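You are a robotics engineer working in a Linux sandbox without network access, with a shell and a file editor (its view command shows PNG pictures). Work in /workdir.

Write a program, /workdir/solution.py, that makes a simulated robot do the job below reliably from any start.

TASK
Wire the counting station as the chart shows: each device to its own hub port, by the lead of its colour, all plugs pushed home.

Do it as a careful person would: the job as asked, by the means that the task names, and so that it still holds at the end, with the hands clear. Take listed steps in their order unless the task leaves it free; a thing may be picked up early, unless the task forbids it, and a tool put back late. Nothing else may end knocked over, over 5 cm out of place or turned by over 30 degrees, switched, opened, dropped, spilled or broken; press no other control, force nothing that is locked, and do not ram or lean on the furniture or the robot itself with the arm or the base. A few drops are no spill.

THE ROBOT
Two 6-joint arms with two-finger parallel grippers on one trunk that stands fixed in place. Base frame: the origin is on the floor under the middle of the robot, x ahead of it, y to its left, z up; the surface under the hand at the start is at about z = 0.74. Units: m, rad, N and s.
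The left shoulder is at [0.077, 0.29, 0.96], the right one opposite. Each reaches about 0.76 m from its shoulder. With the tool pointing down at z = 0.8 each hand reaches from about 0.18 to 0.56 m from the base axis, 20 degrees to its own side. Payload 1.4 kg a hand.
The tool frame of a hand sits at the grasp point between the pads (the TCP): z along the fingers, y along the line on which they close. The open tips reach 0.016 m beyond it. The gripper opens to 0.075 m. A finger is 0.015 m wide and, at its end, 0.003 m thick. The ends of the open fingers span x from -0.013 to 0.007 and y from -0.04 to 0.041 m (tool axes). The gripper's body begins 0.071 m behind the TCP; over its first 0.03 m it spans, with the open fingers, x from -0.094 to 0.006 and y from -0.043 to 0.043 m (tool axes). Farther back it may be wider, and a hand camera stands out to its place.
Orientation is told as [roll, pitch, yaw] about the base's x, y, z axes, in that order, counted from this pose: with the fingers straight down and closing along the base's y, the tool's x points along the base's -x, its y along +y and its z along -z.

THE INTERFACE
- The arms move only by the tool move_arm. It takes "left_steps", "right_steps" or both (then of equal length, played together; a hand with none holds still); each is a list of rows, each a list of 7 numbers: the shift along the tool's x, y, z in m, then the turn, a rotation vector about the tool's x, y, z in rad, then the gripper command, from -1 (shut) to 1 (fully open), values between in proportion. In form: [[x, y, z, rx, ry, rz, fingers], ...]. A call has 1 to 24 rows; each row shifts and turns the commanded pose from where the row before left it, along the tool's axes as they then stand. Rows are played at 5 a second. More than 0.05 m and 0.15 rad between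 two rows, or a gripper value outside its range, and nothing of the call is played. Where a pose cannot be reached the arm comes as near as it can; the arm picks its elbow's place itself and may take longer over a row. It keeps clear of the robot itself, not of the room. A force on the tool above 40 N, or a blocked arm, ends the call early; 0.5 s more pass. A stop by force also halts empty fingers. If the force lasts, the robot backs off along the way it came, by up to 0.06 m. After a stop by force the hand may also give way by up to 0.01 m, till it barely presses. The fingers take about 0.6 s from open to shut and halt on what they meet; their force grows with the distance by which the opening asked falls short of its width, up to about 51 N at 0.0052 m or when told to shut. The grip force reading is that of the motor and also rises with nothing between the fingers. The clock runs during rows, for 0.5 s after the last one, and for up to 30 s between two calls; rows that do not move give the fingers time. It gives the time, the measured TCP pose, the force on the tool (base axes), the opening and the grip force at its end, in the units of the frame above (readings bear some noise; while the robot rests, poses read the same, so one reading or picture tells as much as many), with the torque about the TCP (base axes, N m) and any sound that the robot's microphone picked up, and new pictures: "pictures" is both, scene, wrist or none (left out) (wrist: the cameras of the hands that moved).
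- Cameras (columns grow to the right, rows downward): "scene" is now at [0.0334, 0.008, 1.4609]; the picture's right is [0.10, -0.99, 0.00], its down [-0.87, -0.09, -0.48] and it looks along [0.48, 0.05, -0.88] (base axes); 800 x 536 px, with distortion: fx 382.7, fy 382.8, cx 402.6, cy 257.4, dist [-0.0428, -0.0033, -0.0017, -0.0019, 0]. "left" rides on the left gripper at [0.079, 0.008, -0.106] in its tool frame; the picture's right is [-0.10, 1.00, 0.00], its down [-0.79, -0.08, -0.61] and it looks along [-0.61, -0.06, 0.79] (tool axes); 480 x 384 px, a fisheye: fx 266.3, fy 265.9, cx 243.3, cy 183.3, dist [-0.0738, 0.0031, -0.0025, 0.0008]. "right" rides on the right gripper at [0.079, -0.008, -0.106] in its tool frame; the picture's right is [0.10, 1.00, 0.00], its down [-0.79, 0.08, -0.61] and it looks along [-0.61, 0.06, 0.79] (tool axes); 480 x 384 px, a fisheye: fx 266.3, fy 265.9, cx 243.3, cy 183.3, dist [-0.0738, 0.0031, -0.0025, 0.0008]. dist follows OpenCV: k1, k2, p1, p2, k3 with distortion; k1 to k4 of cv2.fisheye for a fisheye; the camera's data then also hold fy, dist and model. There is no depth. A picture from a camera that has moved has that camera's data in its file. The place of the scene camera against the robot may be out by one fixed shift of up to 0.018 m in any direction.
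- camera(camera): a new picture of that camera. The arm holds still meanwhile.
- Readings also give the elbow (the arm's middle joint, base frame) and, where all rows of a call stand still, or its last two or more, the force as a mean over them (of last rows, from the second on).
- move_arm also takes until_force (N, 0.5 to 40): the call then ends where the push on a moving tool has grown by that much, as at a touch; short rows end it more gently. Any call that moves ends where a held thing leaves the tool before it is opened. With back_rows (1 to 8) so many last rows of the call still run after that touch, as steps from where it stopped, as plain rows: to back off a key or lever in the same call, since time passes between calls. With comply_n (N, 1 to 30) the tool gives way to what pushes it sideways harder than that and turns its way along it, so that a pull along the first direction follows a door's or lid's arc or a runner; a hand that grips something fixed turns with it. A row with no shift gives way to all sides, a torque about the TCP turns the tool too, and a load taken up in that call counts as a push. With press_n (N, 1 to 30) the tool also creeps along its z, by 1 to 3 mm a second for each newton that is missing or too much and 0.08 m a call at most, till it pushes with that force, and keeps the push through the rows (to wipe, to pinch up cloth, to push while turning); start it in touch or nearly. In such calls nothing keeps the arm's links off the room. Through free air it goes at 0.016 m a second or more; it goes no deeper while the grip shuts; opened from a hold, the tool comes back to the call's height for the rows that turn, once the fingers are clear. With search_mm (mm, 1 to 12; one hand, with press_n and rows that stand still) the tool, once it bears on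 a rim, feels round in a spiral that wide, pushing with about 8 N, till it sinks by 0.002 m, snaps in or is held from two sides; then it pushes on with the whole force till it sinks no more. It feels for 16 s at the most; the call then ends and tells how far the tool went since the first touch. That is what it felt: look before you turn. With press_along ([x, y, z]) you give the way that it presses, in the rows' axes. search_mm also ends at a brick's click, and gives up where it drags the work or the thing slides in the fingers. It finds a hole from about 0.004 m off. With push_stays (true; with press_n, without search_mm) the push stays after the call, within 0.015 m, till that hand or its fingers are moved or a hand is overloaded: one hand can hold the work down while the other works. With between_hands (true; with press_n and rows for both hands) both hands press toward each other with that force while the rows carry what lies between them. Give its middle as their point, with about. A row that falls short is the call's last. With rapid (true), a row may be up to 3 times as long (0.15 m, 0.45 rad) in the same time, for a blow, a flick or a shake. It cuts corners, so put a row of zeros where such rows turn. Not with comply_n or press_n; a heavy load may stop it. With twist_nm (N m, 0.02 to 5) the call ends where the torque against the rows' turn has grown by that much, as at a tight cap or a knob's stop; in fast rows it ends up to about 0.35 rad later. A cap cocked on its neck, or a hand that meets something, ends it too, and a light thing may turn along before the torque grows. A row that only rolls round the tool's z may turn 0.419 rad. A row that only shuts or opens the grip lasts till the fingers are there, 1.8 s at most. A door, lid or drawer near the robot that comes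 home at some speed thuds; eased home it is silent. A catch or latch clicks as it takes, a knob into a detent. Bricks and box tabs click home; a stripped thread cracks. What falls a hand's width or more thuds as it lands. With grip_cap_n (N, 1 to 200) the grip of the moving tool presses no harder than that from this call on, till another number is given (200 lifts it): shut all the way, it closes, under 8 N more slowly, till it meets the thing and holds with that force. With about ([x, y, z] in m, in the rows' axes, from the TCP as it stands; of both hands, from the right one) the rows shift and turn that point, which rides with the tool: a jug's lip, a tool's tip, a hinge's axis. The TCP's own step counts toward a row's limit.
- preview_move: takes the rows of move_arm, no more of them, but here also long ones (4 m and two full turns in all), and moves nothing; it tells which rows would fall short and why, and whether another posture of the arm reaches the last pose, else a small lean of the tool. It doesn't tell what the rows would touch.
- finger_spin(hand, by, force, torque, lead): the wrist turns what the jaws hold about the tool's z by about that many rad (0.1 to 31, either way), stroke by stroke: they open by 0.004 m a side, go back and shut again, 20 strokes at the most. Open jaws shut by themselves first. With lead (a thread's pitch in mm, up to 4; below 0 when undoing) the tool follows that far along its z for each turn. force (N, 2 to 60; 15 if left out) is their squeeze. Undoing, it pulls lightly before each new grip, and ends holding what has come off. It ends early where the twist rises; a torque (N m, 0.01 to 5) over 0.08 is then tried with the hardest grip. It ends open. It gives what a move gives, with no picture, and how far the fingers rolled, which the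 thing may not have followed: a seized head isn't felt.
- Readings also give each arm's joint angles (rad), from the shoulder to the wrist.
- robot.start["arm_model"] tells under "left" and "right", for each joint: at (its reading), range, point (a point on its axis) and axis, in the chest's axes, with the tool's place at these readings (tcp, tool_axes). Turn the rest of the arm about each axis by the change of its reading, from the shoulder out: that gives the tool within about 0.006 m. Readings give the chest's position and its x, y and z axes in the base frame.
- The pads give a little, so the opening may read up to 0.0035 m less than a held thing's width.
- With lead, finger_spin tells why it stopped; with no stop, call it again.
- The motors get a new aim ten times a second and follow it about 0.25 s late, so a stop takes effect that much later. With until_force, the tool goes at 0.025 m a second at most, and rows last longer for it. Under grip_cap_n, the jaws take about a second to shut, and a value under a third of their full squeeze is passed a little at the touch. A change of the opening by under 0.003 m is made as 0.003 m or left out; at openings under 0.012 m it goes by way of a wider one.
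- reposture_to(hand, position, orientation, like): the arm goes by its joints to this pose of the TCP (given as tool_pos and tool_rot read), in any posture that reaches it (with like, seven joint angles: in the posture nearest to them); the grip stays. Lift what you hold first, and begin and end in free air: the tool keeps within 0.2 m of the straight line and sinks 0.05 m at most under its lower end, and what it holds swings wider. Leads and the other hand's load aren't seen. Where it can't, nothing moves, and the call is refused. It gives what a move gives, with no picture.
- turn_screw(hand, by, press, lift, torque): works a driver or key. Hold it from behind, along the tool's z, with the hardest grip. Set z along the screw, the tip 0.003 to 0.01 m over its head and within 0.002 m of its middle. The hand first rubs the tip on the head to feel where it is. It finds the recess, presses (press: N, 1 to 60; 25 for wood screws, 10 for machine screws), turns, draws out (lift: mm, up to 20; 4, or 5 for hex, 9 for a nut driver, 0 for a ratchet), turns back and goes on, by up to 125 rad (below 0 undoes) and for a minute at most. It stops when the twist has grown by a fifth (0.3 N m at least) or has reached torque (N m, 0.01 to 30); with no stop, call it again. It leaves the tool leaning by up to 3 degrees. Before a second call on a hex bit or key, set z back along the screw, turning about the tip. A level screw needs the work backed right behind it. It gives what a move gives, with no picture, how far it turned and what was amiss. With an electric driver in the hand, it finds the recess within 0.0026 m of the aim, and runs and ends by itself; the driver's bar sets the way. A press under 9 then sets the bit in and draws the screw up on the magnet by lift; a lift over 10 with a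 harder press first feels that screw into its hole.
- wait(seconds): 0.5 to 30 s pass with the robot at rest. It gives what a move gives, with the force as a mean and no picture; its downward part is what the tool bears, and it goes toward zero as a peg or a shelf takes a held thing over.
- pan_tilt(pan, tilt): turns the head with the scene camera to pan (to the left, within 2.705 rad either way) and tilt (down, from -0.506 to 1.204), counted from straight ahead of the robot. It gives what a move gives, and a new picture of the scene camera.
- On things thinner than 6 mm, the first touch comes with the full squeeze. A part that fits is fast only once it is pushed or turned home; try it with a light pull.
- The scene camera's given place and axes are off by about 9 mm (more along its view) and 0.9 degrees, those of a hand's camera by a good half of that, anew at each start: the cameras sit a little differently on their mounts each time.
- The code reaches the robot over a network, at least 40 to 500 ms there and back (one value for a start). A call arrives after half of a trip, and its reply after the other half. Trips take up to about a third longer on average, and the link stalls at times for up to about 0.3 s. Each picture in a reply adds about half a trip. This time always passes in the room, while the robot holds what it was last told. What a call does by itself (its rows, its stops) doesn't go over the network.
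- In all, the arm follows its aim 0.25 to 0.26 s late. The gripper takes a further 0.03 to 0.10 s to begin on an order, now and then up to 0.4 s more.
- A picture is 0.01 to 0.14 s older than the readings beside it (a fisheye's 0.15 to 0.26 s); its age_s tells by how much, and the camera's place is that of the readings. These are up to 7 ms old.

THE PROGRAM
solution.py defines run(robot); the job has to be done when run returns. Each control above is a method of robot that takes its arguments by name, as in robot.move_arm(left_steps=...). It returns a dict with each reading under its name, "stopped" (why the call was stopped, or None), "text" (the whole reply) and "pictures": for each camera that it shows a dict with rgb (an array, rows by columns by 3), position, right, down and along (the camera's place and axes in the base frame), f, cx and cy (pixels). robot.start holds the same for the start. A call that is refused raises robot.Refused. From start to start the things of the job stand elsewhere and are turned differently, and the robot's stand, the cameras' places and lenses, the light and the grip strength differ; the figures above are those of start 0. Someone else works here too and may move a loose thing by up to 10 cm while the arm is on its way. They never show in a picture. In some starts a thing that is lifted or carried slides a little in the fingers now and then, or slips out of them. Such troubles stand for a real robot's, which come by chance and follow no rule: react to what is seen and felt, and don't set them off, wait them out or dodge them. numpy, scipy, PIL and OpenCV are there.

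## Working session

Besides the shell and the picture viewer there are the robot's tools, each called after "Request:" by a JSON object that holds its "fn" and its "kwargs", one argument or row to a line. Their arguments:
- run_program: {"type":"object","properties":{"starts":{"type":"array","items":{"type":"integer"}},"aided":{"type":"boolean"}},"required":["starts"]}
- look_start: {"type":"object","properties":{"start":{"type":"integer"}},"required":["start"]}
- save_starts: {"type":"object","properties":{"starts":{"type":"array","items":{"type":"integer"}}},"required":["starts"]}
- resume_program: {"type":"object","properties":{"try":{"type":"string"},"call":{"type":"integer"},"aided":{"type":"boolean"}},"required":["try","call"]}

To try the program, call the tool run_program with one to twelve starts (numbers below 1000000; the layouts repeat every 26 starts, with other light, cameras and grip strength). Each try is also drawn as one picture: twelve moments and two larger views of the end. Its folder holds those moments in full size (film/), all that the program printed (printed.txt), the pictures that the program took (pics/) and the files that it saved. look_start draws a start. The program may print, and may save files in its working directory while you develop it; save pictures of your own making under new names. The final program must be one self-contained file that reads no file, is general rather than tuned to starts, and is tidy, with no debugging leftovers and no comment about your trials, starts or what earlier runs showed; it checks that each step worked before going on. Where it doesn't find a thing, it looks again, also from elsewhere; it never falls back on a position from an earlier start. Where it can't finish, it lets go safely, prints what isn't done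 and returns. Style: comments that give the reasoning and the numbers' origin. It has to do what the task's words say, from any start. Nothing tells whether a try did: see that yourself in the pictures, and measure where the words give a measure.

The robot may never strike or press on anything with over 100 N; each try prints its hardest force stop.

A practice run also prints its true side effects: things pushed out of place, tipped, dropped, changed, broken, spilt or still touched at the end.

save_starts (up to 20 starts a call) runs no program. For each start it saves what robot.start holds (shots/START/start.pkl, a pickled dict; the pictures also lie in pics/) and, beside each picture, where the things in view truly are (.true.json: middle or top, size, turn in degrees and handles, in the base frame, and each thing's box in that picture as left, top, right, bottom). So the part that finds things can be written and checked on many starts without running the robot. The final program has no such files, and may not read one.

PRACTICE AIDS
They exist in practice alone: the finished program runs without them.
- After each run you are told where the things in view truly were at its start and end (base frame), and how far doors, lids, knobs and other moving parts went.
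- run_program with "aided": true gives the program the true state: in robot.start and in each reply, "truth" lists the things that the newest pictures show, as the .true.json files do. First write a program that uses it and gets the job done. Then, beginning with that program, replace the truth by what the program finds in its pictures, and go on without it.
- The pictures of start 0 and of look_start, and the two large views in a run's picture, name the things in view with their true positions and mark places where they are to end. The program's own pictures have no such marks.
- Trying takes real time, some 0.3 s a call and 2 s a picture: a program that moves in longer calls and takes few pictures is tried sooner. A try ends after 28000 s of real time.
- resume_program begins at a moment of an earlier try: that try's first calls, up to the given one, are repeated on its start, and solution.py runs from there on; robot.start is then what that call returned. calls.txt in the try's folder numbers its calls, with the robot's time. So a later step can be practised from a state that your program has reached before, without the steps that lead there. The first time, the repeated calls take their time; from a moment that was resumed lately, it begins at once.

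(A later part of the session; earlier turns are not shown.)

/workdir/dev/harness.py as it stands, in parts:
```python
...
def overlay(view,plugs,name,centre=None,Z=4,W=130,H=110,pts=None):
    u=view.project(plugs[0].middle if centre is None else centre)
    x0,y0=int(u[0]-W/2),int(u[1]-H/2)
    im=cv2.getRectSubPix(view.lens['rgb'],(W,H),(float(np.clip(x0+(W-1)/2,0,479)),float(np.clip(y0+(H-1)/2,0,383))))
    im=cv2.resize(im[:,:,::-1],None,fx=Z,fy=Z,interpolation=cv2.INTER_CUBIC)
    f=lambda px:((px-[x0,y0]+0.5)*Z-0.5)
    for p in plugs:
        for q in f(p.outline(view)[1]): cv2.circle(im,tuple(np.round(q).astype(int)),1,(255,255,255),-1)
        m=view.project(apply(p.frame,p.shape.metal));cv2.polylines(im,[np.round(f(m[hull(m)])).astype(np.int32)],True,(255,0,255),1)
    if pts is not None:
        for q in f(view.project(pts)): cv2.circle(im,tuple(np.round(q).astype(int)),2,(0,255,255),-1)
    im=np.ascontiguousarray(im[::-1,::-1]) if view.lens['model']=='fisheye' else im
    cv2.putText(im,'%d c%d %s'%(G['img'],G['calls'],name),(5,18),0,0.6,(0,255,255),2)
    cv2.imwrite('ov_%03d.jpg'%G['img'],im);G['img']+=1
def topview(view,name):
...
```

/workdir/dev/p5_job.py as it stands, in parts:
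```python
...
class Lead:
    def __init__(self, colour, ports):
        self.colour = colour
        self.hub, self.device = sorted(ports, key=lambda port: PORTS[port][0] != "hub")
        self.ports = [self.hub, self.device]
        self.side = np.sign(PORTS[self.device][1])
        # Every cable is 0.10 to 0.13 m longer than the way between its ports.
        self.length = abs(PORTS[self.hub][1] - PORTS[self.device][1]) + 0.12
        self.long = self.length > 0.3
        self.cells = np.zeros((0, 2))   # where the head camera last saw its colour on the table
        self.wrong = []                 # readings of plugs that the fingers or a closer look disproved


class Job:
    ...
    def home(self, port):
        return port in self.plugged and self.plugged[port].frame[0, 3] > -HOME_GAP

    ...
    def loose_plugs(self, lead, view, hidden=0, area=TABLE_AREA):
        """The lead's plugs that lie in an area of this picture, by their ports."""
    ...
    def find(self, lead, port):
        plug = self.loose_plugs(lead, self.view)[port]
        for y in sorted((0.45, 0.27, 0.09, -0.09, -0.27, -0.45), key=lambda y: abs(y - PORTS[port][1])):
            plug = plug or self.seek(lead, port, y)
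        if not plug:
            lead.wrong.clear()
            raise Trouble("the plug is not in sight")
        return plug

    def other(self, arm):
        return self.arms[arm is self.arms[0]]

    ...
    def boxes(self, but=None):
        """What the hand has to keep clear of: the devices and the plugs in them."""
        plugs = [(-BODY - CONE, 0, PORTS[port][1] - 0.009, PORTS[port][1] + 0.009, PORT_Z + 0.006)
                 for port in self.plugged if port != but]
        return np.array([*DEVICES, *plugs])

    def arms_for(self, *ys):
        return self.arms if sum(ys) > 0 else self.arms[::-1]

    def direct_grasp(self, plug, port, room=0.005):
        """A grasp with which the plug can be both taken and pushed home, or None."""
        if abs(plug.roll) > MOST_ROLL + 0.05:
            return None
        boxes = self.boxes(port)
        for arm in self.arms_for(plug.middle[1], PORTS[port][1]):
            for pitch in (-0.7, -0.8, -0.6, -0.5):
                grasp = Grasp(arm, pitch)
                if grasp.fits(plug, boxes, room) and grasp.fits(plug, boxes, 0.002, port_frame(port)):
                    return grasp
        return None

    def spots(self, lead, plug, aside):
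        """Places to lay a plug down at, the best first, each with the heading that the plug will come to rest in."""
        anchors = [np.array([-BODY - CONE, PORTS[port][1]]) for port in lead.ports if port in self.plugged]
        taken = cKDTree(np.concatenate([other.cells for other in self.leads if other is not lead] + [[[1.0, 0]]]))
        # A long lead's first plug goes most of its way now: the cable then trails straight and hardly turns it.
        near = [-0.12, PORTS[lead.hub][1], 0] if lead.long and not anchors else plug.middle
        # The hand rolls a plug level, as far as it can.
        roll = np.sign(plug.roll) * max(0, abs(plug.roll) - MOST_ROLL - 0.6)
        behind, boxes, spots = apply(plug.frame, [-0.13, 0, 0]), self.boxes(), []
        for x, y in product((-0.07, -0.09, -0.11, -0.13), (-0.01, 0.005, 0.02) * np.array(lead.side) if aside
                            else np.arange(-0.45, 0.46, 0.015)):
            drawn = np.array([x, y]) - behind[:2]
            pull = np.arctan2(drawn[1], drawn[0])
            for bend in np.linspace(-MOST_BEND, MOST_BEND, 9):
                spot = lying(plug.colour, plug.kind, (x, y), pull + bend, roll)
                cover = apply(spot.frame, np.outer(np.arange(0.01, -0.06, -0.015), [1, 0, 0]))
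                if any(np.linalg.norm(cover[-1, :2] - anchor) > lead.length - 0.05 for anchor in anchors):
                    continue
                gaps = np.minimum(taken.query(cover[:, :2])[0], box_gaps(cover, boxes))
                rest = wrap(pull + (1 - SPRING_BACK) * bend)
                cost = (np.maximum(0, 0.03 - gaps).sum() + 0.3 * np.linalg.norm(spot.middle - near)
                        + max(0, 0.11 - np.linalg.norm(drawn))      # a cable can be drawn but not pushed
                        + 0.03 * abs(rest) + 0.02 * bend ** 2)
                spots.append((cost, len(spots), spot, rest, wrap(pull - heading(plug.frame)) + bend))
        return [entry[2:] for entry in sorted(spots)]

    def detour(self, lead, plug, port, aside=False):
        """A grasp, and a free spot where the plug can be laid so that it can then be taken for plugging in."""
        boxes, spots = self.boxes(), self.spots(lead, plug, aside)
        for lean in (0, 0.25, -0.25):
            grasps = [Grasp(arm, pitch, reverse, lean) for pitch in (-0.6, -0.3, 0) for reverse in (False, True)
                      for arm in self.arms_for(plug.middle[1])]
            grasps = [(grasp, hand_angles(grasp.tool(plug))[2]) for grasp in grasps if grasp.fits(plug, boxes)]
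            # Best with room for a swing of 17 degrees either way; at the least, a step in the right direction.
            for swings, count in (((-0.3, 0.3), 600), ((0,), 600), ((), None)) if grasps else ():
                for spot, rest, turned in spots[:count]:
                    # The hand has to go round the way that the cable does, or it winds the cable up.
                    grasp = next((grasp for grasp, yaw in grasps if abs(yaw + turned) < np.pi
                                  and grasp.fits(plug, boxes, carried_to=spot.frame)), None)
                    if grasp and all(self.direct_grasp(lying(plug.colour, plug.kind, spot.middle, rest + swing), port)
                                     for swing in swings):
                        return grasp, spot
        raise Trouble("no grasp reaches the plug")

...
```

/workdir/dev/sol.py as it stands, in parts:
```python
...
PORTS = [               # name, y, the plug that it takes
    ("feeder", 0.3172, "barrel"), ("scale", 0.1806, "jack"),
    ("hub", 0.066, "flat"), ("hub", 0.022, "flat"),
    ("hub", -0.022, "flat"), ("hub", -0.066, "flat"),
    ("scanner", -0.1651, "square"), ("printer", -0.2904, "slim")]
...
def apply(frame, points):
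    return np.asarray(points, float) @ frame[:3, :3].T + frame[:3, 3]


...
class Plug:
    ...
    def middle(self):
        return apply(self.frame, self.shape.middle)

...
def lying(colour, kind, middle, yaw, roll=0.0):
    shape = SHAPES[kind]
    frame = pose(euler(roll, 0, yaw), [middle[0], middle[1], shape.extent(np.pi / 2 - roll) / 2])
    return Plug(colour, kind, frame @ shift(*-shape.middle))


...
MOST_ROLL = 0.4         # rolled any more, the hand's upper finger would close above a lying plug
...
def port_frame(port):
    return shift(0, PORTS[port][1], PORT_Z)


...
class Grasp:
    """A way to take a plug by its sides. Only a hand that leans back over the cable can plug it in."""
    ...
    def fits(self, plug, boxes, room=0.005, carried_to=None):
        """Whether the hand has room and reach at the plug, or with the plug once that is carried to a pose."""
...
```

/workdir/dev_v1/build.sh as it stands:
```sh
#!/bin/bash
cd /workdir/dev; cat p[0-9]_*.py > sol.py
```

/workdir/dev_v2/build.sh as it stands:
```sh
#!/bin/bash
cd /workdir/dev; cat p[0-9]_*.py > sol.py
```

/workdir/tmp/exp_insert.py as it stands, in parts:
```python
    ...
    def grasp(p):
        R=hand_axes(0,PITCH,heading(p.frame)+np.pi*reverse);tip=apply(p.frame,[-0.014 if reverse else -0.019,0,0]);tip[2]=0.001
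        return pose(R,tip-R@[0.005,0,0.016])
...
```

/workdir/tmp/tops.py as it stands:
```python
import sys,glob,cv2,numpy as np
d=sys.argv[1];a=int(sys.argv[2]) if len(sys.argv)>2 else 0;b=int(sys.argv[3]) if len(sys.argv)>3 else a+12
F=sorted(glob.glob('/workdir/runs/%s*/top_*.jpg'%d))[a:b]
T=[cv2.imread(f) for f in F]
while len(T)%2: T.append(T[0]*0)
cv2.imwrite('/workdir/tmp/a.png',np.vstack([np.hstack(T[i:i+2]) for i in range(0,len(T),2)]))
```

```bash
cd /workdir; python3 - <<'E'
p='/workdir/dev/p5_job.py';s=open(p).read()
a=s.index("    def direct_grasp");b=s.index("    def spots")
s=s[:a]+'''    def plugging_grasps(self, plug, port):
        """The grasps with which this plug could be pushed home."""
        grasps = [Grasp(arm, pitch) for arm in self.arms_for(plug.middle[1], PORTS[port][1])
                  for pitch in (-0.7, -0.75, -0.6, -0.5)]
        return [grasp for grasp in grasps if abs(plug.roll) < MOST_ROLL + 0.05
                and grasp.fits(plug, self.boxes(port), 0.002, port_frame(port))]

    def direct_grasp(self, plug, port, room=0.005):
        """One of those with which it can also be taken, or None."""
        return next((grasp for grasp in self.plugging_grasps(plug, port)
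                     if grasp.fits(plug, self.boxes(port), room)), None)

'''+s[b:]
s=s.replace('''        boxes, spots = self.boxes(), self.spots(lead, plug, aside)
''','''        boxes, spots = self.boxes(), self.spots(lead, plug, aside)
        later = self.plugging_grasps(lying(plug.colour, plug.kind, plug.middle, 0), port)
''')
s=s.replace('''                    if grasp and all(self.direct_grasp(lying(plug.colour, plug.kind, spot.middle, rest + swing), port)
                                     for swing in swings):
''','''                    laid = (lying(plug.colour, plug.kind, spot.middle, rest + swing) for swing in swings)
                    if grasp and all(any(next_grasp.fits(way, boxes) for next_grasp in later) for way in laid):
''')
s=s.replace('''        taken = cKDTree(np.concatenate([other.cells for other in self.leads if other is not lead] + [[[1.0, 0]]]))
''','''        taken = cKDTree(np.concatenate(
            [other.cells for other in self.leads if other is not lead] + [[[1.0, 0]]]
            + [apply(mate.frame, mate.shape.body)[::8, :2] for mate in lead.loose if mate.kind != plug.kind]))
''')
s=s.replace('''        plug = self.loose_plugs(lead, self.view)[port]
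''','''        plugs = self.loose_plugs(lead, self.view)
        plug, lead.loose = plugs[port], [plug for plug in plugs.values() if plug]
''')
s=s.replace('''        self.wrong = []   ''','''        self.loose = []                 # and its plugs there
        self.wrong = []   ''')
open(p,'w').write(s)
E
sed -i 's/^for l in job.leads: l.side=.*/for l in job.leads: l.side=np.sign(PORTS[l.device][1]);l.loose=[]/' tmp/plan2.py; bash dev/build.sh; python3 tmp/plan2.py | head -36
```

```text
[('red', 5), ('blue', 2), ('blue', 1), ('red', 6), ('yellow', 4), ('yellow', 7), ('green', 3), ('green', 0)]
blue jack( -49,-122,  78) s0 f0.00 m0.00 direct None
   0     0   detour right pitch -0.6 rev False lean 0 -> blue jack( -70, -10,  38) s0 f0.00 m0.00
   2.5s
blue flat( -96,-114,  80) s0 f0.00 m0.00 direct ('right', -0.7)
   0.0s
red flat( -45, 114, -93) s0 f0.00 m0.00 direct None
   0     0   detour right pitch -0.6 rev True lean 0 -> red flat( -70, 105, -78) s0 f0.00 m0.00
   0.3s
red square( -93, 117, -93) s0 f0.00 m0.00 direct None
   0     0   detour left pitch -0.6 rev False lean 0 -> red square( -70,  10, -60) s0 f0.00 m0.00
   0.1s
yellow flat( -25,-463,-160) s0 f0.00 m0.00 direct None
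   0     0   detour right pitch 0 rev True lean 0 -> yellow flat(-130, -30, 106) s0 f0.00 m0.00
   0.4s
green flat( -60, 420,-170) s0 f0.00 m0.00 direct None
   0     0   detour left pitch 0 rev True lean 0 -> green flat(-110,  15,-111) s0 f0.00 m0.00
   0.4s
green flat(-100, 300, 175) s0 f0.00 m0.00 direct None
   0     0   detour left pitch -0.3 rev True lean 0 -> green flat(-130,  15,-118) s0 f0.00 m0.00
   0.4s
yellow slim( -92,-361, -96) s0 f0.00 m0.00 direct ('right', -0.7)
   0.0s
yellow slim( -92,-361,-130) s0 f0.00 m0.00 direct None
   0     0   detour right pitch 0 rev False lean 0 -> yellow slim( -70,-375, -66) s0 f0.00 m0.00
   0.4s
yellow slim^86( -92,-361, -50) s0 f0.00 m0.00 direct None
   0     0   detour right pitch -0.6 rev False lean 0 -> yellow slim^29( -90,-360, -23) s0 f0.00 m0.00
   0.2s
green barrel( -92, 381,  96) s0 f0.00 m0.00 direct ('left', -0.75)
   0.0s
0 left [-72.3 439.   95.1] [  0.  -43.  -68.8]
0 right [-72.3 195.4  95.1] [  0.  -43.   68.8]
1 left [-72.3 302.4  95.1] [  0.  -43.  -68.8]
1 right [-72.3  58.8  95.1] [  0.  -43.   68.8]
2 left [-72.3 187.8  95.1] [  0.  -43.  -68.8]
```

Request:
{"fn": "run_program", "kwargs": {
  "starts": [3]
}}

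```text
start 3: the program ran to its end; ended at 779 s after 322 calls; force stops 0; side effects: none; picture: runs/017_start3/film.png
truly, at the start (base frame, m): green lead middle [0.515, 0.461, 0.742]; green flat plug middle [0.387, 0.405, 0.745], turned 104.0 degrees; green barrel plug middle [0.376, 0.452, 0.745], turned 104.0 degrees; blue lead middle [0.372, -0.198, 0.742]; blue flat plug middle [0.365, -0.103, 0.745], turned -10.0 degrees; blue jack plug middle [0.413, -0.11, 0.745], turned -10.0 degrees; red lead middle [0.398, 0.213, 0.742]; red flat plug middle [0.415, 0.123, 0.745], turned 176.0 degrees; red square plug middle [0.367, 0.125, 0.746], turned 176.0 degrees; yellow lead middle [0.55, -0.385, 0.742]; yellow flat plug middle [0.436, -0.454, 0.745], turned 111.0 degrees; yellow slim plug middle [0.42, -0.409, 0.744], turned 111.0 degrees; blank block middle [0.378, -0.591, 0.75], turned -13.0 degrees; figure five block middle [0.436, -0.591, 0.752], turned -84.0 degrees; letter f block middle [0.376, -0.649, 0.752], turned -78.0 degrees; letter r block middle [0.439, -0.644, 0.752], turned -76.0 degrees
truly, at the end (base frame, m): green lead middle [0.362, 0.188, 0.757]; green flat plug middle [0.445, 0.032, 0.777], turned -91.0 degrees; green barrel plug middle [0.446, 0.325, 0.775], turned -90.0 degrees; blue lead middle [0.37, 0.134, 0.76]; blue flat plug middle [0.446, 0.076, 0.776], turned -90.0 degrees; blue jack plug middle [0.448, 0.19, 0.776], turned -90.0 degrees; red lead middle [0.381, -0.122, 0.765]; red flat plug middle [0.446, -0.056, 0.776], turned -89.0 degrees; red square plug middle [0.448, -0.155, 0.776], turned -90.0 degrees; yellow lead middle [0.392, -0.171, 0.769]; yellow flat plug middle [0.337, 0.002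, 0.745], turned -173.0 degrees; yellow slim plug middle [0.445, -0.28, 0.776], turned 90.0 degrees; blank block middle [0.378, -0.591, 0.75], turned -13.0 degrees; letter f block middle [0.376, -0.649, 0.752], turned -78.0 degrees; figure five block middle [0.436, -0.591, 0.752], turned -84.0 degrees; letter r block middle [0.439, -0.644, 0.752], turned -76.0 degrees
me [1, 2, 5, 6, 7]
 283   694   sees radi green flat(   2,  24,  -0) s258 f0.56 m0.54 green barrel(-167, 452, 105) s367 f0.80 m0.83
green flat plug: no grasp reaches the plug
 284   694 SURVEY home [1, 2, 5, 6, 7]
 284   694   sees radi green flat(   2,  24,  -1) s264 f0.56 m0.56 green barrel(-167, 452, 105) s366 f0.80 m0.82
green flat plug: no grasp reaches the plug
 285   694 SURVEY home [1, 2, 5, 6, 7]
 285   694   sees radi green flat(   2,  24,  -0) s265 f0.56 m0.57 green barrel(-167, 452, 106) s377 f0.82 m0.83
green flat plug: no grasp reaches the plug
 286   694 SURVEY home [1, 2, 5, 6, 7]
 286   694   sees radi green flat(   3,  24,  -1) s260 f0.56 m0.56 green barrel(-167, 452, 105) s365 f0.80 m0.82
green flat plug: no grasp reaches the plug
 287   694 SURVEY home [1, 2, 5, 6, 7]
 287   694   sees radi green flat(   2,  24,  -0) s263 f0.56 m0.55 green barrel(-167, 452, 105) s364 f0.79 m0.82
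green flat plug: no grasp reaches the plug
 288   694 SURVEY home [1, 2, 5, 6, 7]
 288   694   sees radi green flat(   2,  24,  -1) s263 f0.56 m0.55 green barrel(-167, 452, 105) s355 f0.78 m0.79
 289   709   hover green barrel(-169, 451, 104) s0 f0.00 m0.93 tilt -3 off [-2.5 -0.9 -0. ] marks 0
 292   714   took left pitch -0.75 green barrel(-169, 452, 104) s0 f0.00 m0.79 w 9.8 held [-11.4   0.   26.4] [180.  -43.8 180. ] end in plug [-19.    0.   -3.8]
 297   726     tip barrel [-17.7  -1.5  -0. ] rpy [ 0.1  2.6 -0.3] m0.83 end [-18.1  -3.2] p-46.4 F [-1. -1. -0.] marks 97
 299   729     tip barrel [-5.3  1.1  2. ] rpy [ 0.1 -0.6  0.1] m0.73 end [-19.6  -4.2] p-45.8 F [ 0. -0.  0.] marks 93
 301   734     tip barrel [ 1.1  0.5 -1.1] rpy [0.3 1.5 0.1] m0.67 end [-17.7  -4.1] p-47.5 F [-8. -0.  1.] marks 85
 303   737     tip barrel [ 3.9  0.5 -0.6] rpy [ 0.4 -1.4  0.3] m0.62 end [-18.7  -3.8] p-46.1 F [ 0.  0. -3.] marks 79
 304   744    ! move_arm None snap []
 305   744     tip barrel [ 8.8  0.5 -0.9] rpy [0.5 0.5 0.1] m0.76 end [-19.1  -4.1] p-47.3 F [-2.  0. -1.] marks 83
 309   748   inspect 0 x -0.9 m0.93 marks 93
 314   758 SURVEY home [0, 1, 2, 5, 6, 7]
 315   761   inspect 0 x -0.8 m0.97 marks 228
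 315   761   inspect 1 x -1.2 m0.97 marks 228
 316   764   inspect 2 x -0.1 m0.92 marks 304
 316   764   inspect 3 x -0.0 m0.95 marks 304
 319   773   inspect 4 none marks 318
 319   773   inspect 5 x -0.5 m0.83 marks 318
 320   776   inspect 6 x -0.1 m0.80 marks 226
 320   776   inspect 7 x 0.1 m0.96 marks 226
 322   779 END home [0, 1, 2, 3, 5, 6, 7] cpu 181
```

```bash
cd /workdir; grep -v "SURVEY" runs/017_start3/printed.txt | cut -c1-170 | sed 's/ s0 f0.00//; s/(the readings.*one//' | head -150; python3 tmp/tops.py 017 0 14
```

```text
  21    45 cal left 7 True [-0.2 -0.6 -0.4 -2.8 -0.  -1.9]
  21    45 cal right 5 True [ 0.2 -0.2  0.7 -0.2  2.6  0.3]
  21    45 station [470.2   5.4 740. ] [0. 0. 0.]
  22    45   sees radi red flat( -46, 114, -93) s496 f0.80 m0.94 red square( -93, 117, -93) s469 f0.78 m0.95
  22    45   detour left pitch -0.6 rev False lean 0 -> red square( -70,  10, -60) m0.00
  23    52   hover red square( -94, 119, -94) m0.94 tilt 0 off [-0.2  1.3  0.1] marks 226
  28    59   took left pitch -0.6 red square( -94, 117, -94) m0.90 w 13.9 held [-14.6   0.   22.6] [180.  -31.7 180. ] end in plug [-20.1   0.   -4.7]
  36    72   sees radi red flat( -24,  83, -28) s502 f0.84 m0.95 red square( -70,  11, -52) s472 f0.80 m0.96
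  36    72   sees radi red flat( -24,  83, -28) s502 f0.84 m0.95 red square( -70,  11, -52) s472 f0.80 m0.96
  37    80   hover red flat( -25,  84, -29) m0.93 tilt -1 off [-1.2  0.5 -0.3] marks 286
  41    86   took left pitch -0.7 red flat( -25,  84, -29) m0.94 w 15.8 held [-11.    0.   25.9] [180.  -41.4 180. ] end in plug [-18.6   0.   -3.2]
  46    95     tip flat [-16.   -0.2   2.8] rpy [-0.4  2.2 -0.3] m0.85 end [-20.2  -4.1] p-43.5 F [ 0. -0.  0.] marks 158
  48    97     tip flat [-10.9  -0.9   0.5] rpy [ 0.1 -0.7 -0.4] m0.90 end [-20.   -3.9] p-42.8 F [-1.  0.  0.] marks 149
  50   102     tip flat [ 2.3  0.4 -0.1] rpy [ 0.1 -0.2  0.1] m0.89 end [-20.4  -3.5] p-42.6 F [-6.  0. -1.] marks 111
  52   105     tip flat [ 3.9  0.7 -0.2] rpy [-0.2 -0.1  0.2] m0.87 end [-20.5  -3.5] p-42.7 F [-2. -0. -0.] marks 107
  53   110    ! move_arm None snap []
  54   110     tip flat [ 9.4  0.7 -1. ] rpy [-0.9  0.1  0.6] m0.86 end [-20.9  -2.9] p-43.4 F [-2.  1. -3.] marks 98
  58   115   inspect 5 x -0.2 m0.91 marks 179
  63   124   sees radi red square( -57, -10,  65) s477 f0.79 m0.97
  63   124   sees radi blue flat( -95,-114,  77) s523 f0.84 m0.92 blue jack( -48,-122,  79) s319 f0.79 m0.86
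  64   131   hover blue flat( -95,-114,  80) m0.91 tilt 0 off [-0.4 -0.8  0.5] marks 209
  68   137   took right pitch -0.7 blue flat( -96,-114,  80) m0.89 w 16.0 held [-10.6   0.   24.4] [180.  -40.8 180. ] end in plug [-17.3   0.   -3.9]
  73   147     tip flat [-17.5   0.9   6. ] rpy [ 0.3 -1.5  0.4] m0.77 end [-17.3  -5.5] p-39.5 F [-1. -1.  0.] marks 153
  75   150     tip flat [-7.   2.6  1.8] rpy [ 0.1 -0.2 -0.1] m0.82 end [-17.7  -5.5] p-39.4 F [-1. -0.  0.] marks 104
  77   154     tip flat [-0.1 -3.6 -4. ] rpy [-0.5  0.5  0.2] m0.86 end [-18.   -5.4] p-39.3 F [-6. -0. -1.] marks 92
  79   159     tip flat [0.1 0.1 3.4] rpy [-0.4 -0.3  0.4] m0.78 end [-17.9  -5.6] p-38.4 F [-8.  1.  2.] marks 99
  81   164     tip flat [ 0.1 -2.1 -3.3] rpy [-0.5  1.5 -0. ] m0.84 end [-18.2  -5.3] p-39.3 F [-8. -1.  1.] marks 89
  83   169     tip flat [0.8 0.3 3. ] rpy [-0.2 -0.9  0.3] m0.79 end [-18.9  -5.2] p-37.8 F [-8. -2.  1.] marks 96
  85   174     tip flat [-0.3 -1.6 -0.9] rpy [-0.7  1.5  0.1] m0.80 end [-17.7  -5.5] p-38.8 F [-7. -1.  0.] marks 95
  87   179     tip flat [0.2 1.8 1. ] rpy [-0.4 -1.   0.5] m0.82 end [-17.   -4.1] p-37.0 F [-7. -1.  1.] marks 92
blue flat plug: the plug does not sit well in the fingers
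  98   201   sees radi red square( -52,  -8,  68) s479 f0.80 m0.97
  98   201   sees radi blue flat( -72,  64,  37) s534 f0.90 m0.95 blue jack( -41, -98, -23) s319 f0.87 m0.95
  99   208   hover blue flat( -73,  62,  36) m0.96 tilt 2 off [-1.9 -1.7  0.3] marks 276
 104   215   took left pitch -0.7 blue flat( -72,  63,  35) m0.95 w 16.0 held [-13.2   0.   24.9] [180.  -38.5 180. ] end in plug [-19.8   0.   -4.3]
 109   224     tip flat [-16.9  -0.9   3.9] rpy [-0.2  0.5 -0.1] m0.86 end [-20.5  -4.8] p-39.0 F [-0. -0. -0.] marks 179
 111   227     tip flat [-5.4 -0.9  1.1] rpy [-0.3 -0.5  0. ] m0.85 end [-21.3  -4.4] p-38.8 F [-1. -1. -0.] marks 172
 113   231     tip flat [ 2.5  0.2 -0.6] rpy [ 0.1  0.2 -0.2] m0.76 end [-21.1  -4.3] p-39.2 F [-5. -0. -0.] marks 165
 115   235     tip flat [ 4.6  0.6 -0.1] rpy [-0.1 -1.1  0.2] m0.77 end [-21.6  -4.3] p-38.2 F [-4.  1.  1.] marks 163
 116   241    ! move_arm None snap []
 117   241     tip flat [ 9.2  0.9 -0.8] rpy [-0.7  0.1  0.6] m0.82 end [-21.  -4.] p-39.2 F [ 0.  0. -3.] marks 160
 121   245   inspect 2 x -0.0 m0.89 marks 213
 126   254   sees radi blue jack( -42, -97, -26) s308 f0.85 m0.97
 127   260   hover blue jack( -43, -97, -25) m0.89 tilt 11 off [-0.3 -0.3  2. ] marks 260
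 131   266   took left pitch -0.7 blue jack( -42, -98, -27) m0.85 w 8.8 held [-10.6   0.   23.6] [180.  -38.4 180. ] end in plug [-17.    0.   -3.7]
 136   277     tip jack [-17.7  -1.5   2.6] rpy [-0.   1.1  0. ] m0.84 end [-16.8  -4.2] p-39.6 F [1. 1. 0.] marks 191
 138   280     tip jack [-6.3 -2.1  1.9] rpy [-0.1  0.5 -0. ] m0.88 end [-16.5  -4.1] p-40.3 F [ 0. -1.  0.] marks 191
 140   284     tip jack [3.2 0.6 0.1] rpy [-0.1 -0.8 -0.1] m0.80 end [-16.4  -4.3] p-39.8 F [-4. -0. -1.] marks 181
 142   288     tip jack [ 8.2  0.5 -0.3] rpy [-0.3 -0.7  0.1] m0.83 end [-16.9  -4.1] p-40.0 F [-2. -1. -1.] marks 183
 144   294     tip jack [ 9.9  0.5 -0.1] rpy [-0.9 -0.6 -0.1] m0.86 end [-17.   -4.3] p-39.9 F [-1.  1. -1.] marks 182
 145   301    ! move_arm None snap []
 147   303     tip jack [14.   0.7 -0.5] rpy [-1.3  0.2 -0. ] m0.94 end [-16.7  -4. ] p-41.0 F [-1. -1. -3.] marks 181
 151   308   inspect 1 x -0.8 m0.97 marks 234
 156   317   sees radi red square( -52,  -8,  67) s452 f0.76 m0.95
 157   323   hover red square( -52, -10,  67) m0.97 tilt 1 off [ 0.  -1.7  0.1] marks 206
 161   329   took right pitch -0.7 red square( -52,  -9,  66) m0.60 w 13.9 held [-11.6   0.   24.8] [180.  -38.6 180. ] end in plug [-18.5   0.   -3.5]
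 166   340     tip square [-13.2   3.    4.6] rpy [0.3 1.3 0.3] m0.76 end [-19.9  -5.1] p-40.4 F [-1.  0.  0.] marks 196
 168   342     tip square [-4.6  2.8  0.8] rpy [ 0.5  1.  -0.3] m0.85 end [-19.9  -4.6] p-41.6 F [1. 1. 0.] marks 193
 170   347     tip square [ 3.  -0.2 -0.5] rpy [0.5 0.2 0.3] m0.83 end [-20.6  -4.9] p-41.6 F [-5. -1. -3.] marks 180
 172   351     tip square [ 6.3 -0.  -0.5] rpy [ 0.7 -0.2  0.2] m0.80 end [-20.7  -5.1] p-41.9 F [ 1.  1. -3.] marks 178
 174   357     tip square [ 7.2  0.  -0.3] rpy [ 0.7 -0.6  0.5] m0.76 end [-21.  -5.] p-41.6 F [-2.  0. -1.] marks 170
 177   365     tip square [ 9.3  0.1 -1.1] rpy [1.2 2.9 0.4] m0.78 end [-20.6  -4.6] p-44.8 F [-4.  0. -0.] marks 176
 178   370    ! move_arm stopped in row 19 (right hand): the arm was blocked; the commanded pose is now the measured one snap []
 180   370     tip square [12.5  0.1 -0.3] rpy [1.4 3.3 0.3] m0.69 end [-18.7  -3.9] p-48.5 F [-4. -1.  2.] marks 172
 184   375   inspect 6 x 0.7 m0.91 marks 223
 189   384   sees radi yellow flat( -25,-463,-160) s557 f0.80 m0.92 yellow slim( -42,-419,-159) s441 f0.79 m0.91
 189   384   detour right pitch -0.3 rev True lean 0 -> yellow flat(-130, -15, 118) m0.00
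 190   390   hover yellow flat( -26,-465,-159) m0.98 tilt -1 off [-0.5 -2.  -0.3] marks 193
 194   396   took right pitch -0.3 yellow flat( -27,-465,-160) m0.97 w 15.8 held [17.4  0.   6.9] [180.   17.3   0. ] end in plug [-14.5   0.   -5. ]
 203   413   sees radi yellow flat^-90(-127, -14, 109) s393 f0.85 m0.86 yellow slim(-109,-410,-114) s489 f0.86 m0.92
yellow flat plug: no grasp reaches the plug
 204   413   sees radi yellow flat^-90(-127, -14, 109) s390 f0.85 m0.85 yellow slim(-109,-410,-114) s481 f0.85 m0.93
yellow flat plug: no grasp reaches the plug
 205   413   sees radi yellow flat^-90(-126, -14, 109) s393 f0.85 m0.85 yellow slim(-109,-410,-114) s487 f0.86 m0.94
yellow flat plug: no grasp reaches the plug
 206   413   sees radi yellow flat^-90(-126, -14, 109) s388 f0.84 m0.86 yellow slim(-109,-410,-114) s478 f0.84 m0.94
yellow flat plug: no grasp reaches the plug
 207   413   sees radi yellow flat^-90(-127, -14, 109) s387 f0.84 m0.85 yellow slim(-109,-410,-114) s480 f0.85 m0.92
yellow flat plug: no grasp reaches the plug
 208   413   sees radi yellow flat^-90(-126, -14, 109) s391 f0.85 m0.86 yellow slim(-109,-410,-114) s487 f0.85 m0.94
yellow flat plug: no grasp reaches the plug
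 209   413   sees radi yellow flat^-90(-127, -14, 109) s388 f0.84 m0.85 yellow slim(-109,-410,-114) s478 f0.84 m0.92
yellow flat plug: no grasp reaches the plug
 210   413   sees radi yellow flat^-90(-126, -14, 109) s389 f0.84 m0.86 yellow slim(-109,-410,-114) s478 f0.84 m0.92
 211   556   hover yellow slim^-4(-110,-409,-115) m0.93 tilt -3 off [-1.6  1.1  0. ] marks 0
 215   562   took right pitch -0.6 yellow slim(-110,-407,-115) m0.93 w 11.8 held [-11.5   0.   23.4] [180.  -35.6 180. ] end in plug [-17.7   0.   -3.6]
 221   576     tip slim [-16.   -0.8   1.1] rpy [-0.1 -0.5 -0.2] m0.80 end [-17.9  -3.1] p-34.9 F [1. 1. 2.] marks 104
 223   578     tip slim [-5.6 -0.5 -0. ] rpy [ 0.   0.  -0.5] m0.81 end [-18.  -3.] p-35.2 F [-1. -0. -2.] marks 95
 225   583     tip slim [3.5 0.2 0.1] rpy [-0.2  0.6  0.1] m0.79 end [-20.2  -2.9] p-35.4 F [-6. -0.  2.] marks 84
 227   588     tip slim [5.9 0.3 0.4] rpy [-0.1 -0.3 -0.2] m0.85 end [-21.3  -2.9] p-35.0 F [-3.  0.  0.] marks 86
 228   594    ! move_arm None snap []
 230   595     tip slim [9.9 0.2 1. ] rpy [ 0.2 -1.5 -0.2] m0.96 end [-21.5  -3. ] p-34.6 F [ 0.  1. -6.] marks 77
 234   599   inspect 7 x 2.7 m0.95 marks 103
 239   609   sees radi green flat( -73, 398,-166) s465 f0.75 m0.92 green barrel( -84, 445,-166) s322 f0.76 m0.81
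 239   609   detour left pitch -0.6 rev True lean 0 -> green flat(-130,  45,-127) m0.00
 240   614   hover green flat( -75, 398,-167) m0.93 tilt -3 off [-2.6  0.3 -0.1] marks 93
 243   618   took left pitch -0.6 green flat^5( -76, 399,-167) m0.75 w 15.8 held [14.7  0.   4.4] [180.   35.1   0. ] end in plug [-14.7   0.   -3.9]
 251   633   sees radi green flat(-129,  47,-113) s447 f0.78 m0.81 green barrel(-169, 472, 129) s409 f0.83 m0.83
 252   640   hover green flat(-130,  45,-110) m0.94 tilt 9 off [-1.6 -1.4  2. ] marks 154
 257   646   took left pitch -0.7 green flat(-131,  44,-110) m0.95 w 15.8 held [-14.1   0.   24.4] [180.  -39.9 180. ] end in plug [-20.    0.   -5.8]
 263   658     tip flat [-19.1  -1.    3. ] rpy [-0.3  2.   0.3] m0.80 end [-17.4  -7.6] p-41.8 F [ 1. -0.  0.] marks 167
 265   661     tip flat [-8.3 -2.1 -0.2] rpy [-0.1 -0.1 -0.1] m0.82 end [-18.   -7.4] p-41.7 F [-0.  1.  0.] marks 153
 267   666     tip flat [-0.1  1.4 -3.1] rpy [ 0.2  1.  -0.1] m0.77 end [-18.   -7.1] p-42.0 F [-6.  1. -2.] marks 132
 269   671     tip flat [1.8 0.3 0.2] rpy [ 0.   0.4 -0.2] m0.76 end [-17.9  -7.4] p-42.1 F [-6.  1. -1.] marks 129
 271   674     tip flat [3.3 0.5 0.1] rpy [-0.2 -0.   0.1] m0.61 end [-17.8  -7.2] p-42.1 F [-2. -1. -2.] marks 129
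 272   679    ! move_arm None snap []
 273   679     tip flat [ 3.9  0.8 10.6] rpy [ -0.9 -15.2   0.6] m0.66 end [-17.  -11.5] p-27.4 F [-0. -1. -1.] marks 129
 277   685   inspect 3 none marks 191
 282   694   sees radi green flat(   3,  24,  -1) s262 f0.56 m0.55 green barrel(-167, 452, 105) s364 f0.80 m0.80
green flat plug: no grasp reaches the plug
 283   694   sees radi green flat(   2,  24,  -0) s258 f0.56 m0.54 green barrel(-167, 452, 105) s367 f0.80 m0.83
green flat plug: no grasp reaches the plug
 284   694   sees radi green flat(   2,  24,  -1) s264 f0.56 m0.56 green barrel(-167, 452, 105) s366 f0.80 m0.82
green flat plug: no grasp reaches the plug
 285   694   sees radi green flat(   2,  24,  -0) s265 f0.56 m0.57 green barrel(-167, 452, 106) s377 f0.82 m0.83
green flat plug: no grasp reaches the plug
 286   694   sees radi green flat(   3,  24,  -1) s260 f0.56 m0.56 green barrel(-167, 452, 105) s365 f0.80 m0.82
green flat plug: no grasp reaches the plug
 287   694   sees radi green flat(   2,  24,  -0) s263 f0.56 m0.55 green barrel(-167, 452, 105) s364 f0.79 m0.82
green flat plug: no grasp reaches the plug
 288   694   sees radi green flat(   2,  24,  -1) s263 f0.56 m0.55 green barrel(-167, 452, 105) s355 f0.78 m0.79
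 289   709   hover green barrel(-169, 451, 104) m0.93 tilt -3 off [-2.5 -0.9 -0. ] marks 0
 292   714   took left pitch -0.75 green barrel(-169, 452, 104) m0.79 w 9.8 held [-11.4   0.   26.4] [180.  -43.8 180. ] end in plug [-19.    0.   -3.8]
 297   726     tip barrel [-17.7  -1.5  -0. ] rpy [ 0.1  2.6 -0.3] m0.83 end [-18.1  -3.2] p-46.4 F [-1. -1. -0.] marks 97
 299   729     tip barrel [-5.3  1.1  2. ] rpy [ 0.1 -0.6  0.1] m0.73 end [-19.6  -4.2] p-45.8 F [ 0. -0.  0.] marks 93
 301   734     tip barrel [ 1.1  0.5 -1.1] rpy [0.3 1.5 0.1] m0.67 end [-17.7  -4.1] p-47.5 F [-8. -0.  1.] marks 85
 303   737     tip barrel [ 3.9  0.5 -0.6] rpy [ 0.4 -1.4  0.3] m0.62 end [-18.7  -3.8] p-46.1 F [ 0.  0. -3.] marks 79
 304   744    ! move_arm None snap []
 305   744     tip barrel [ 8.8  0.5 -0.9] rpy [0.5 0.5 0.1] m0.76 end [-19.1  -4.1] p-47.3 F [-2.  0. -1.] marks 83
 309   748   inspect 0 x -0.9 m0.93 marks 93
 315   761   inspect 0 x -0.8 m0.97 marks 228
 315   761   inspect 1 x -1.2 m0.97 marks 228
 316   764   inspect 2 x -0.1 m0.92 marks 304
 316   764   inspect 3 x -0.0 m0.95 marks 304
 319   773   inspect 4 none marks 318
 319   773   inspect 5 x -0.5 m0.83 marks 318
 320   776   inspect 6 x -0.1 m0.80 marks 226
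 320   776   inspect 7 x 0.1 m0.96 marks 226
 322   779 END home [0, 1, 2, 3, 5, 6, 7] cpu 181
```

View /workdir/tmp/a.png

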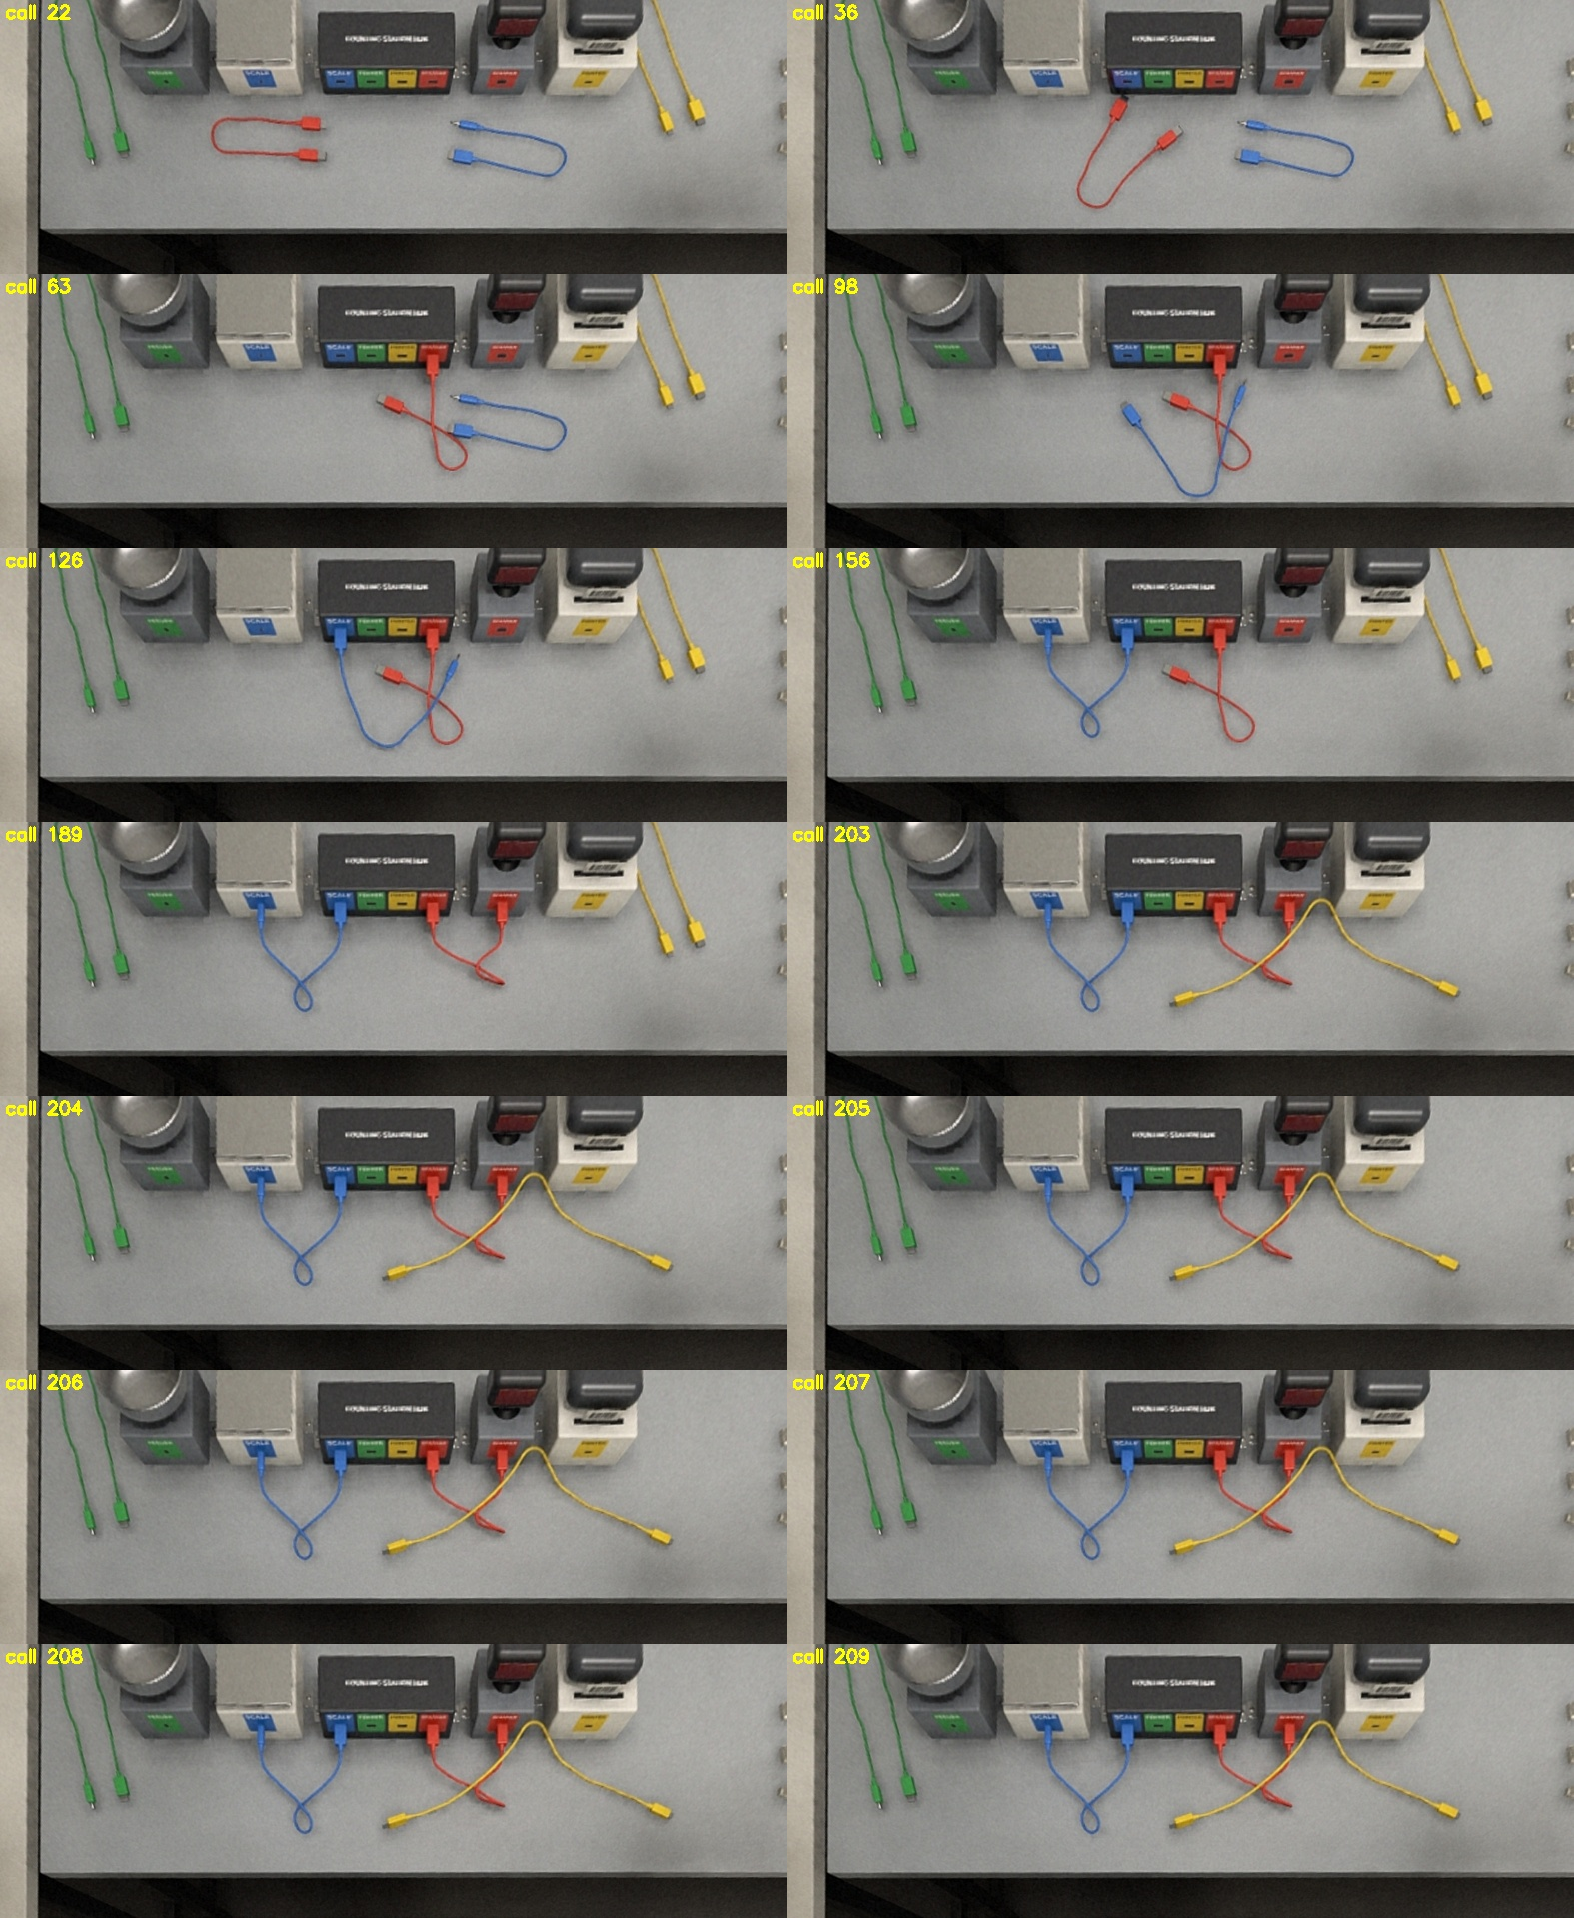

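```bash
cd /workdir; cat > tmp/ov.py <<'E'
"""ov.py RUN call,call-call,... [cols] : overlays of those calls -> b.png"""
import sys,glob,cv2,numpy as np,os
d=glob.glob('/workdir/runs/%s*'%sys.argv[1])[0]
rs=[tuple(map(int,(x.split('-')*2)[:2])) for x in sys.argv[2].split(',')]
n=int(sys.argv[3]) if len(sys.argv)>3 else 4
F=[f for f in sorted(glob.glob(d+'/ov_*_*.jpg')) if any(a<=int(os.path.basename(f).split('_')[1])<=b for a,b in rs)]
w=1560//n;h=w*11//13
T=[cv2.resize(cv2.imread(f),(w,h),interpolation=cv2.INTER_AREA) for f in F]
while len(T)%n: T.append(T[0]*0)
cv2.imwrite('/workdir/tmp/b.png',np.vstack([np.hstack(T[i:i+n]) for i in range(0,len(T),n)]))
E
sed -i "s/cv2.imwrite('ov_%03d.jpg'%G\['img'\],im)/cv2.imwrite('ov_%03d_%03d.jpg'%(G['calls'],G['img']),im)/" dev/harness.py; cp tmp/a.png tmp/keep.png; ls runs/017_start3/ov_* | wc -l; python3 - <<'E'
import glob,cv2,numpy as np
F=sorted(glob.glob('/workdir/runs/017_start3/ov_*.jpg'))
T=[cv2.resize(cv2.imread(F[i]),(390,330),interpolation=cv2.INTER_AREA) for i in (4,6,8,9,12,13,15,19,31,34,35,36)]
cv2.imwrite('/workdir/tmp/b.png',np.vstack([np.hstack(T[i:i+4]) for i in range(0,len(T),4)]))
E
```

```text
84
```

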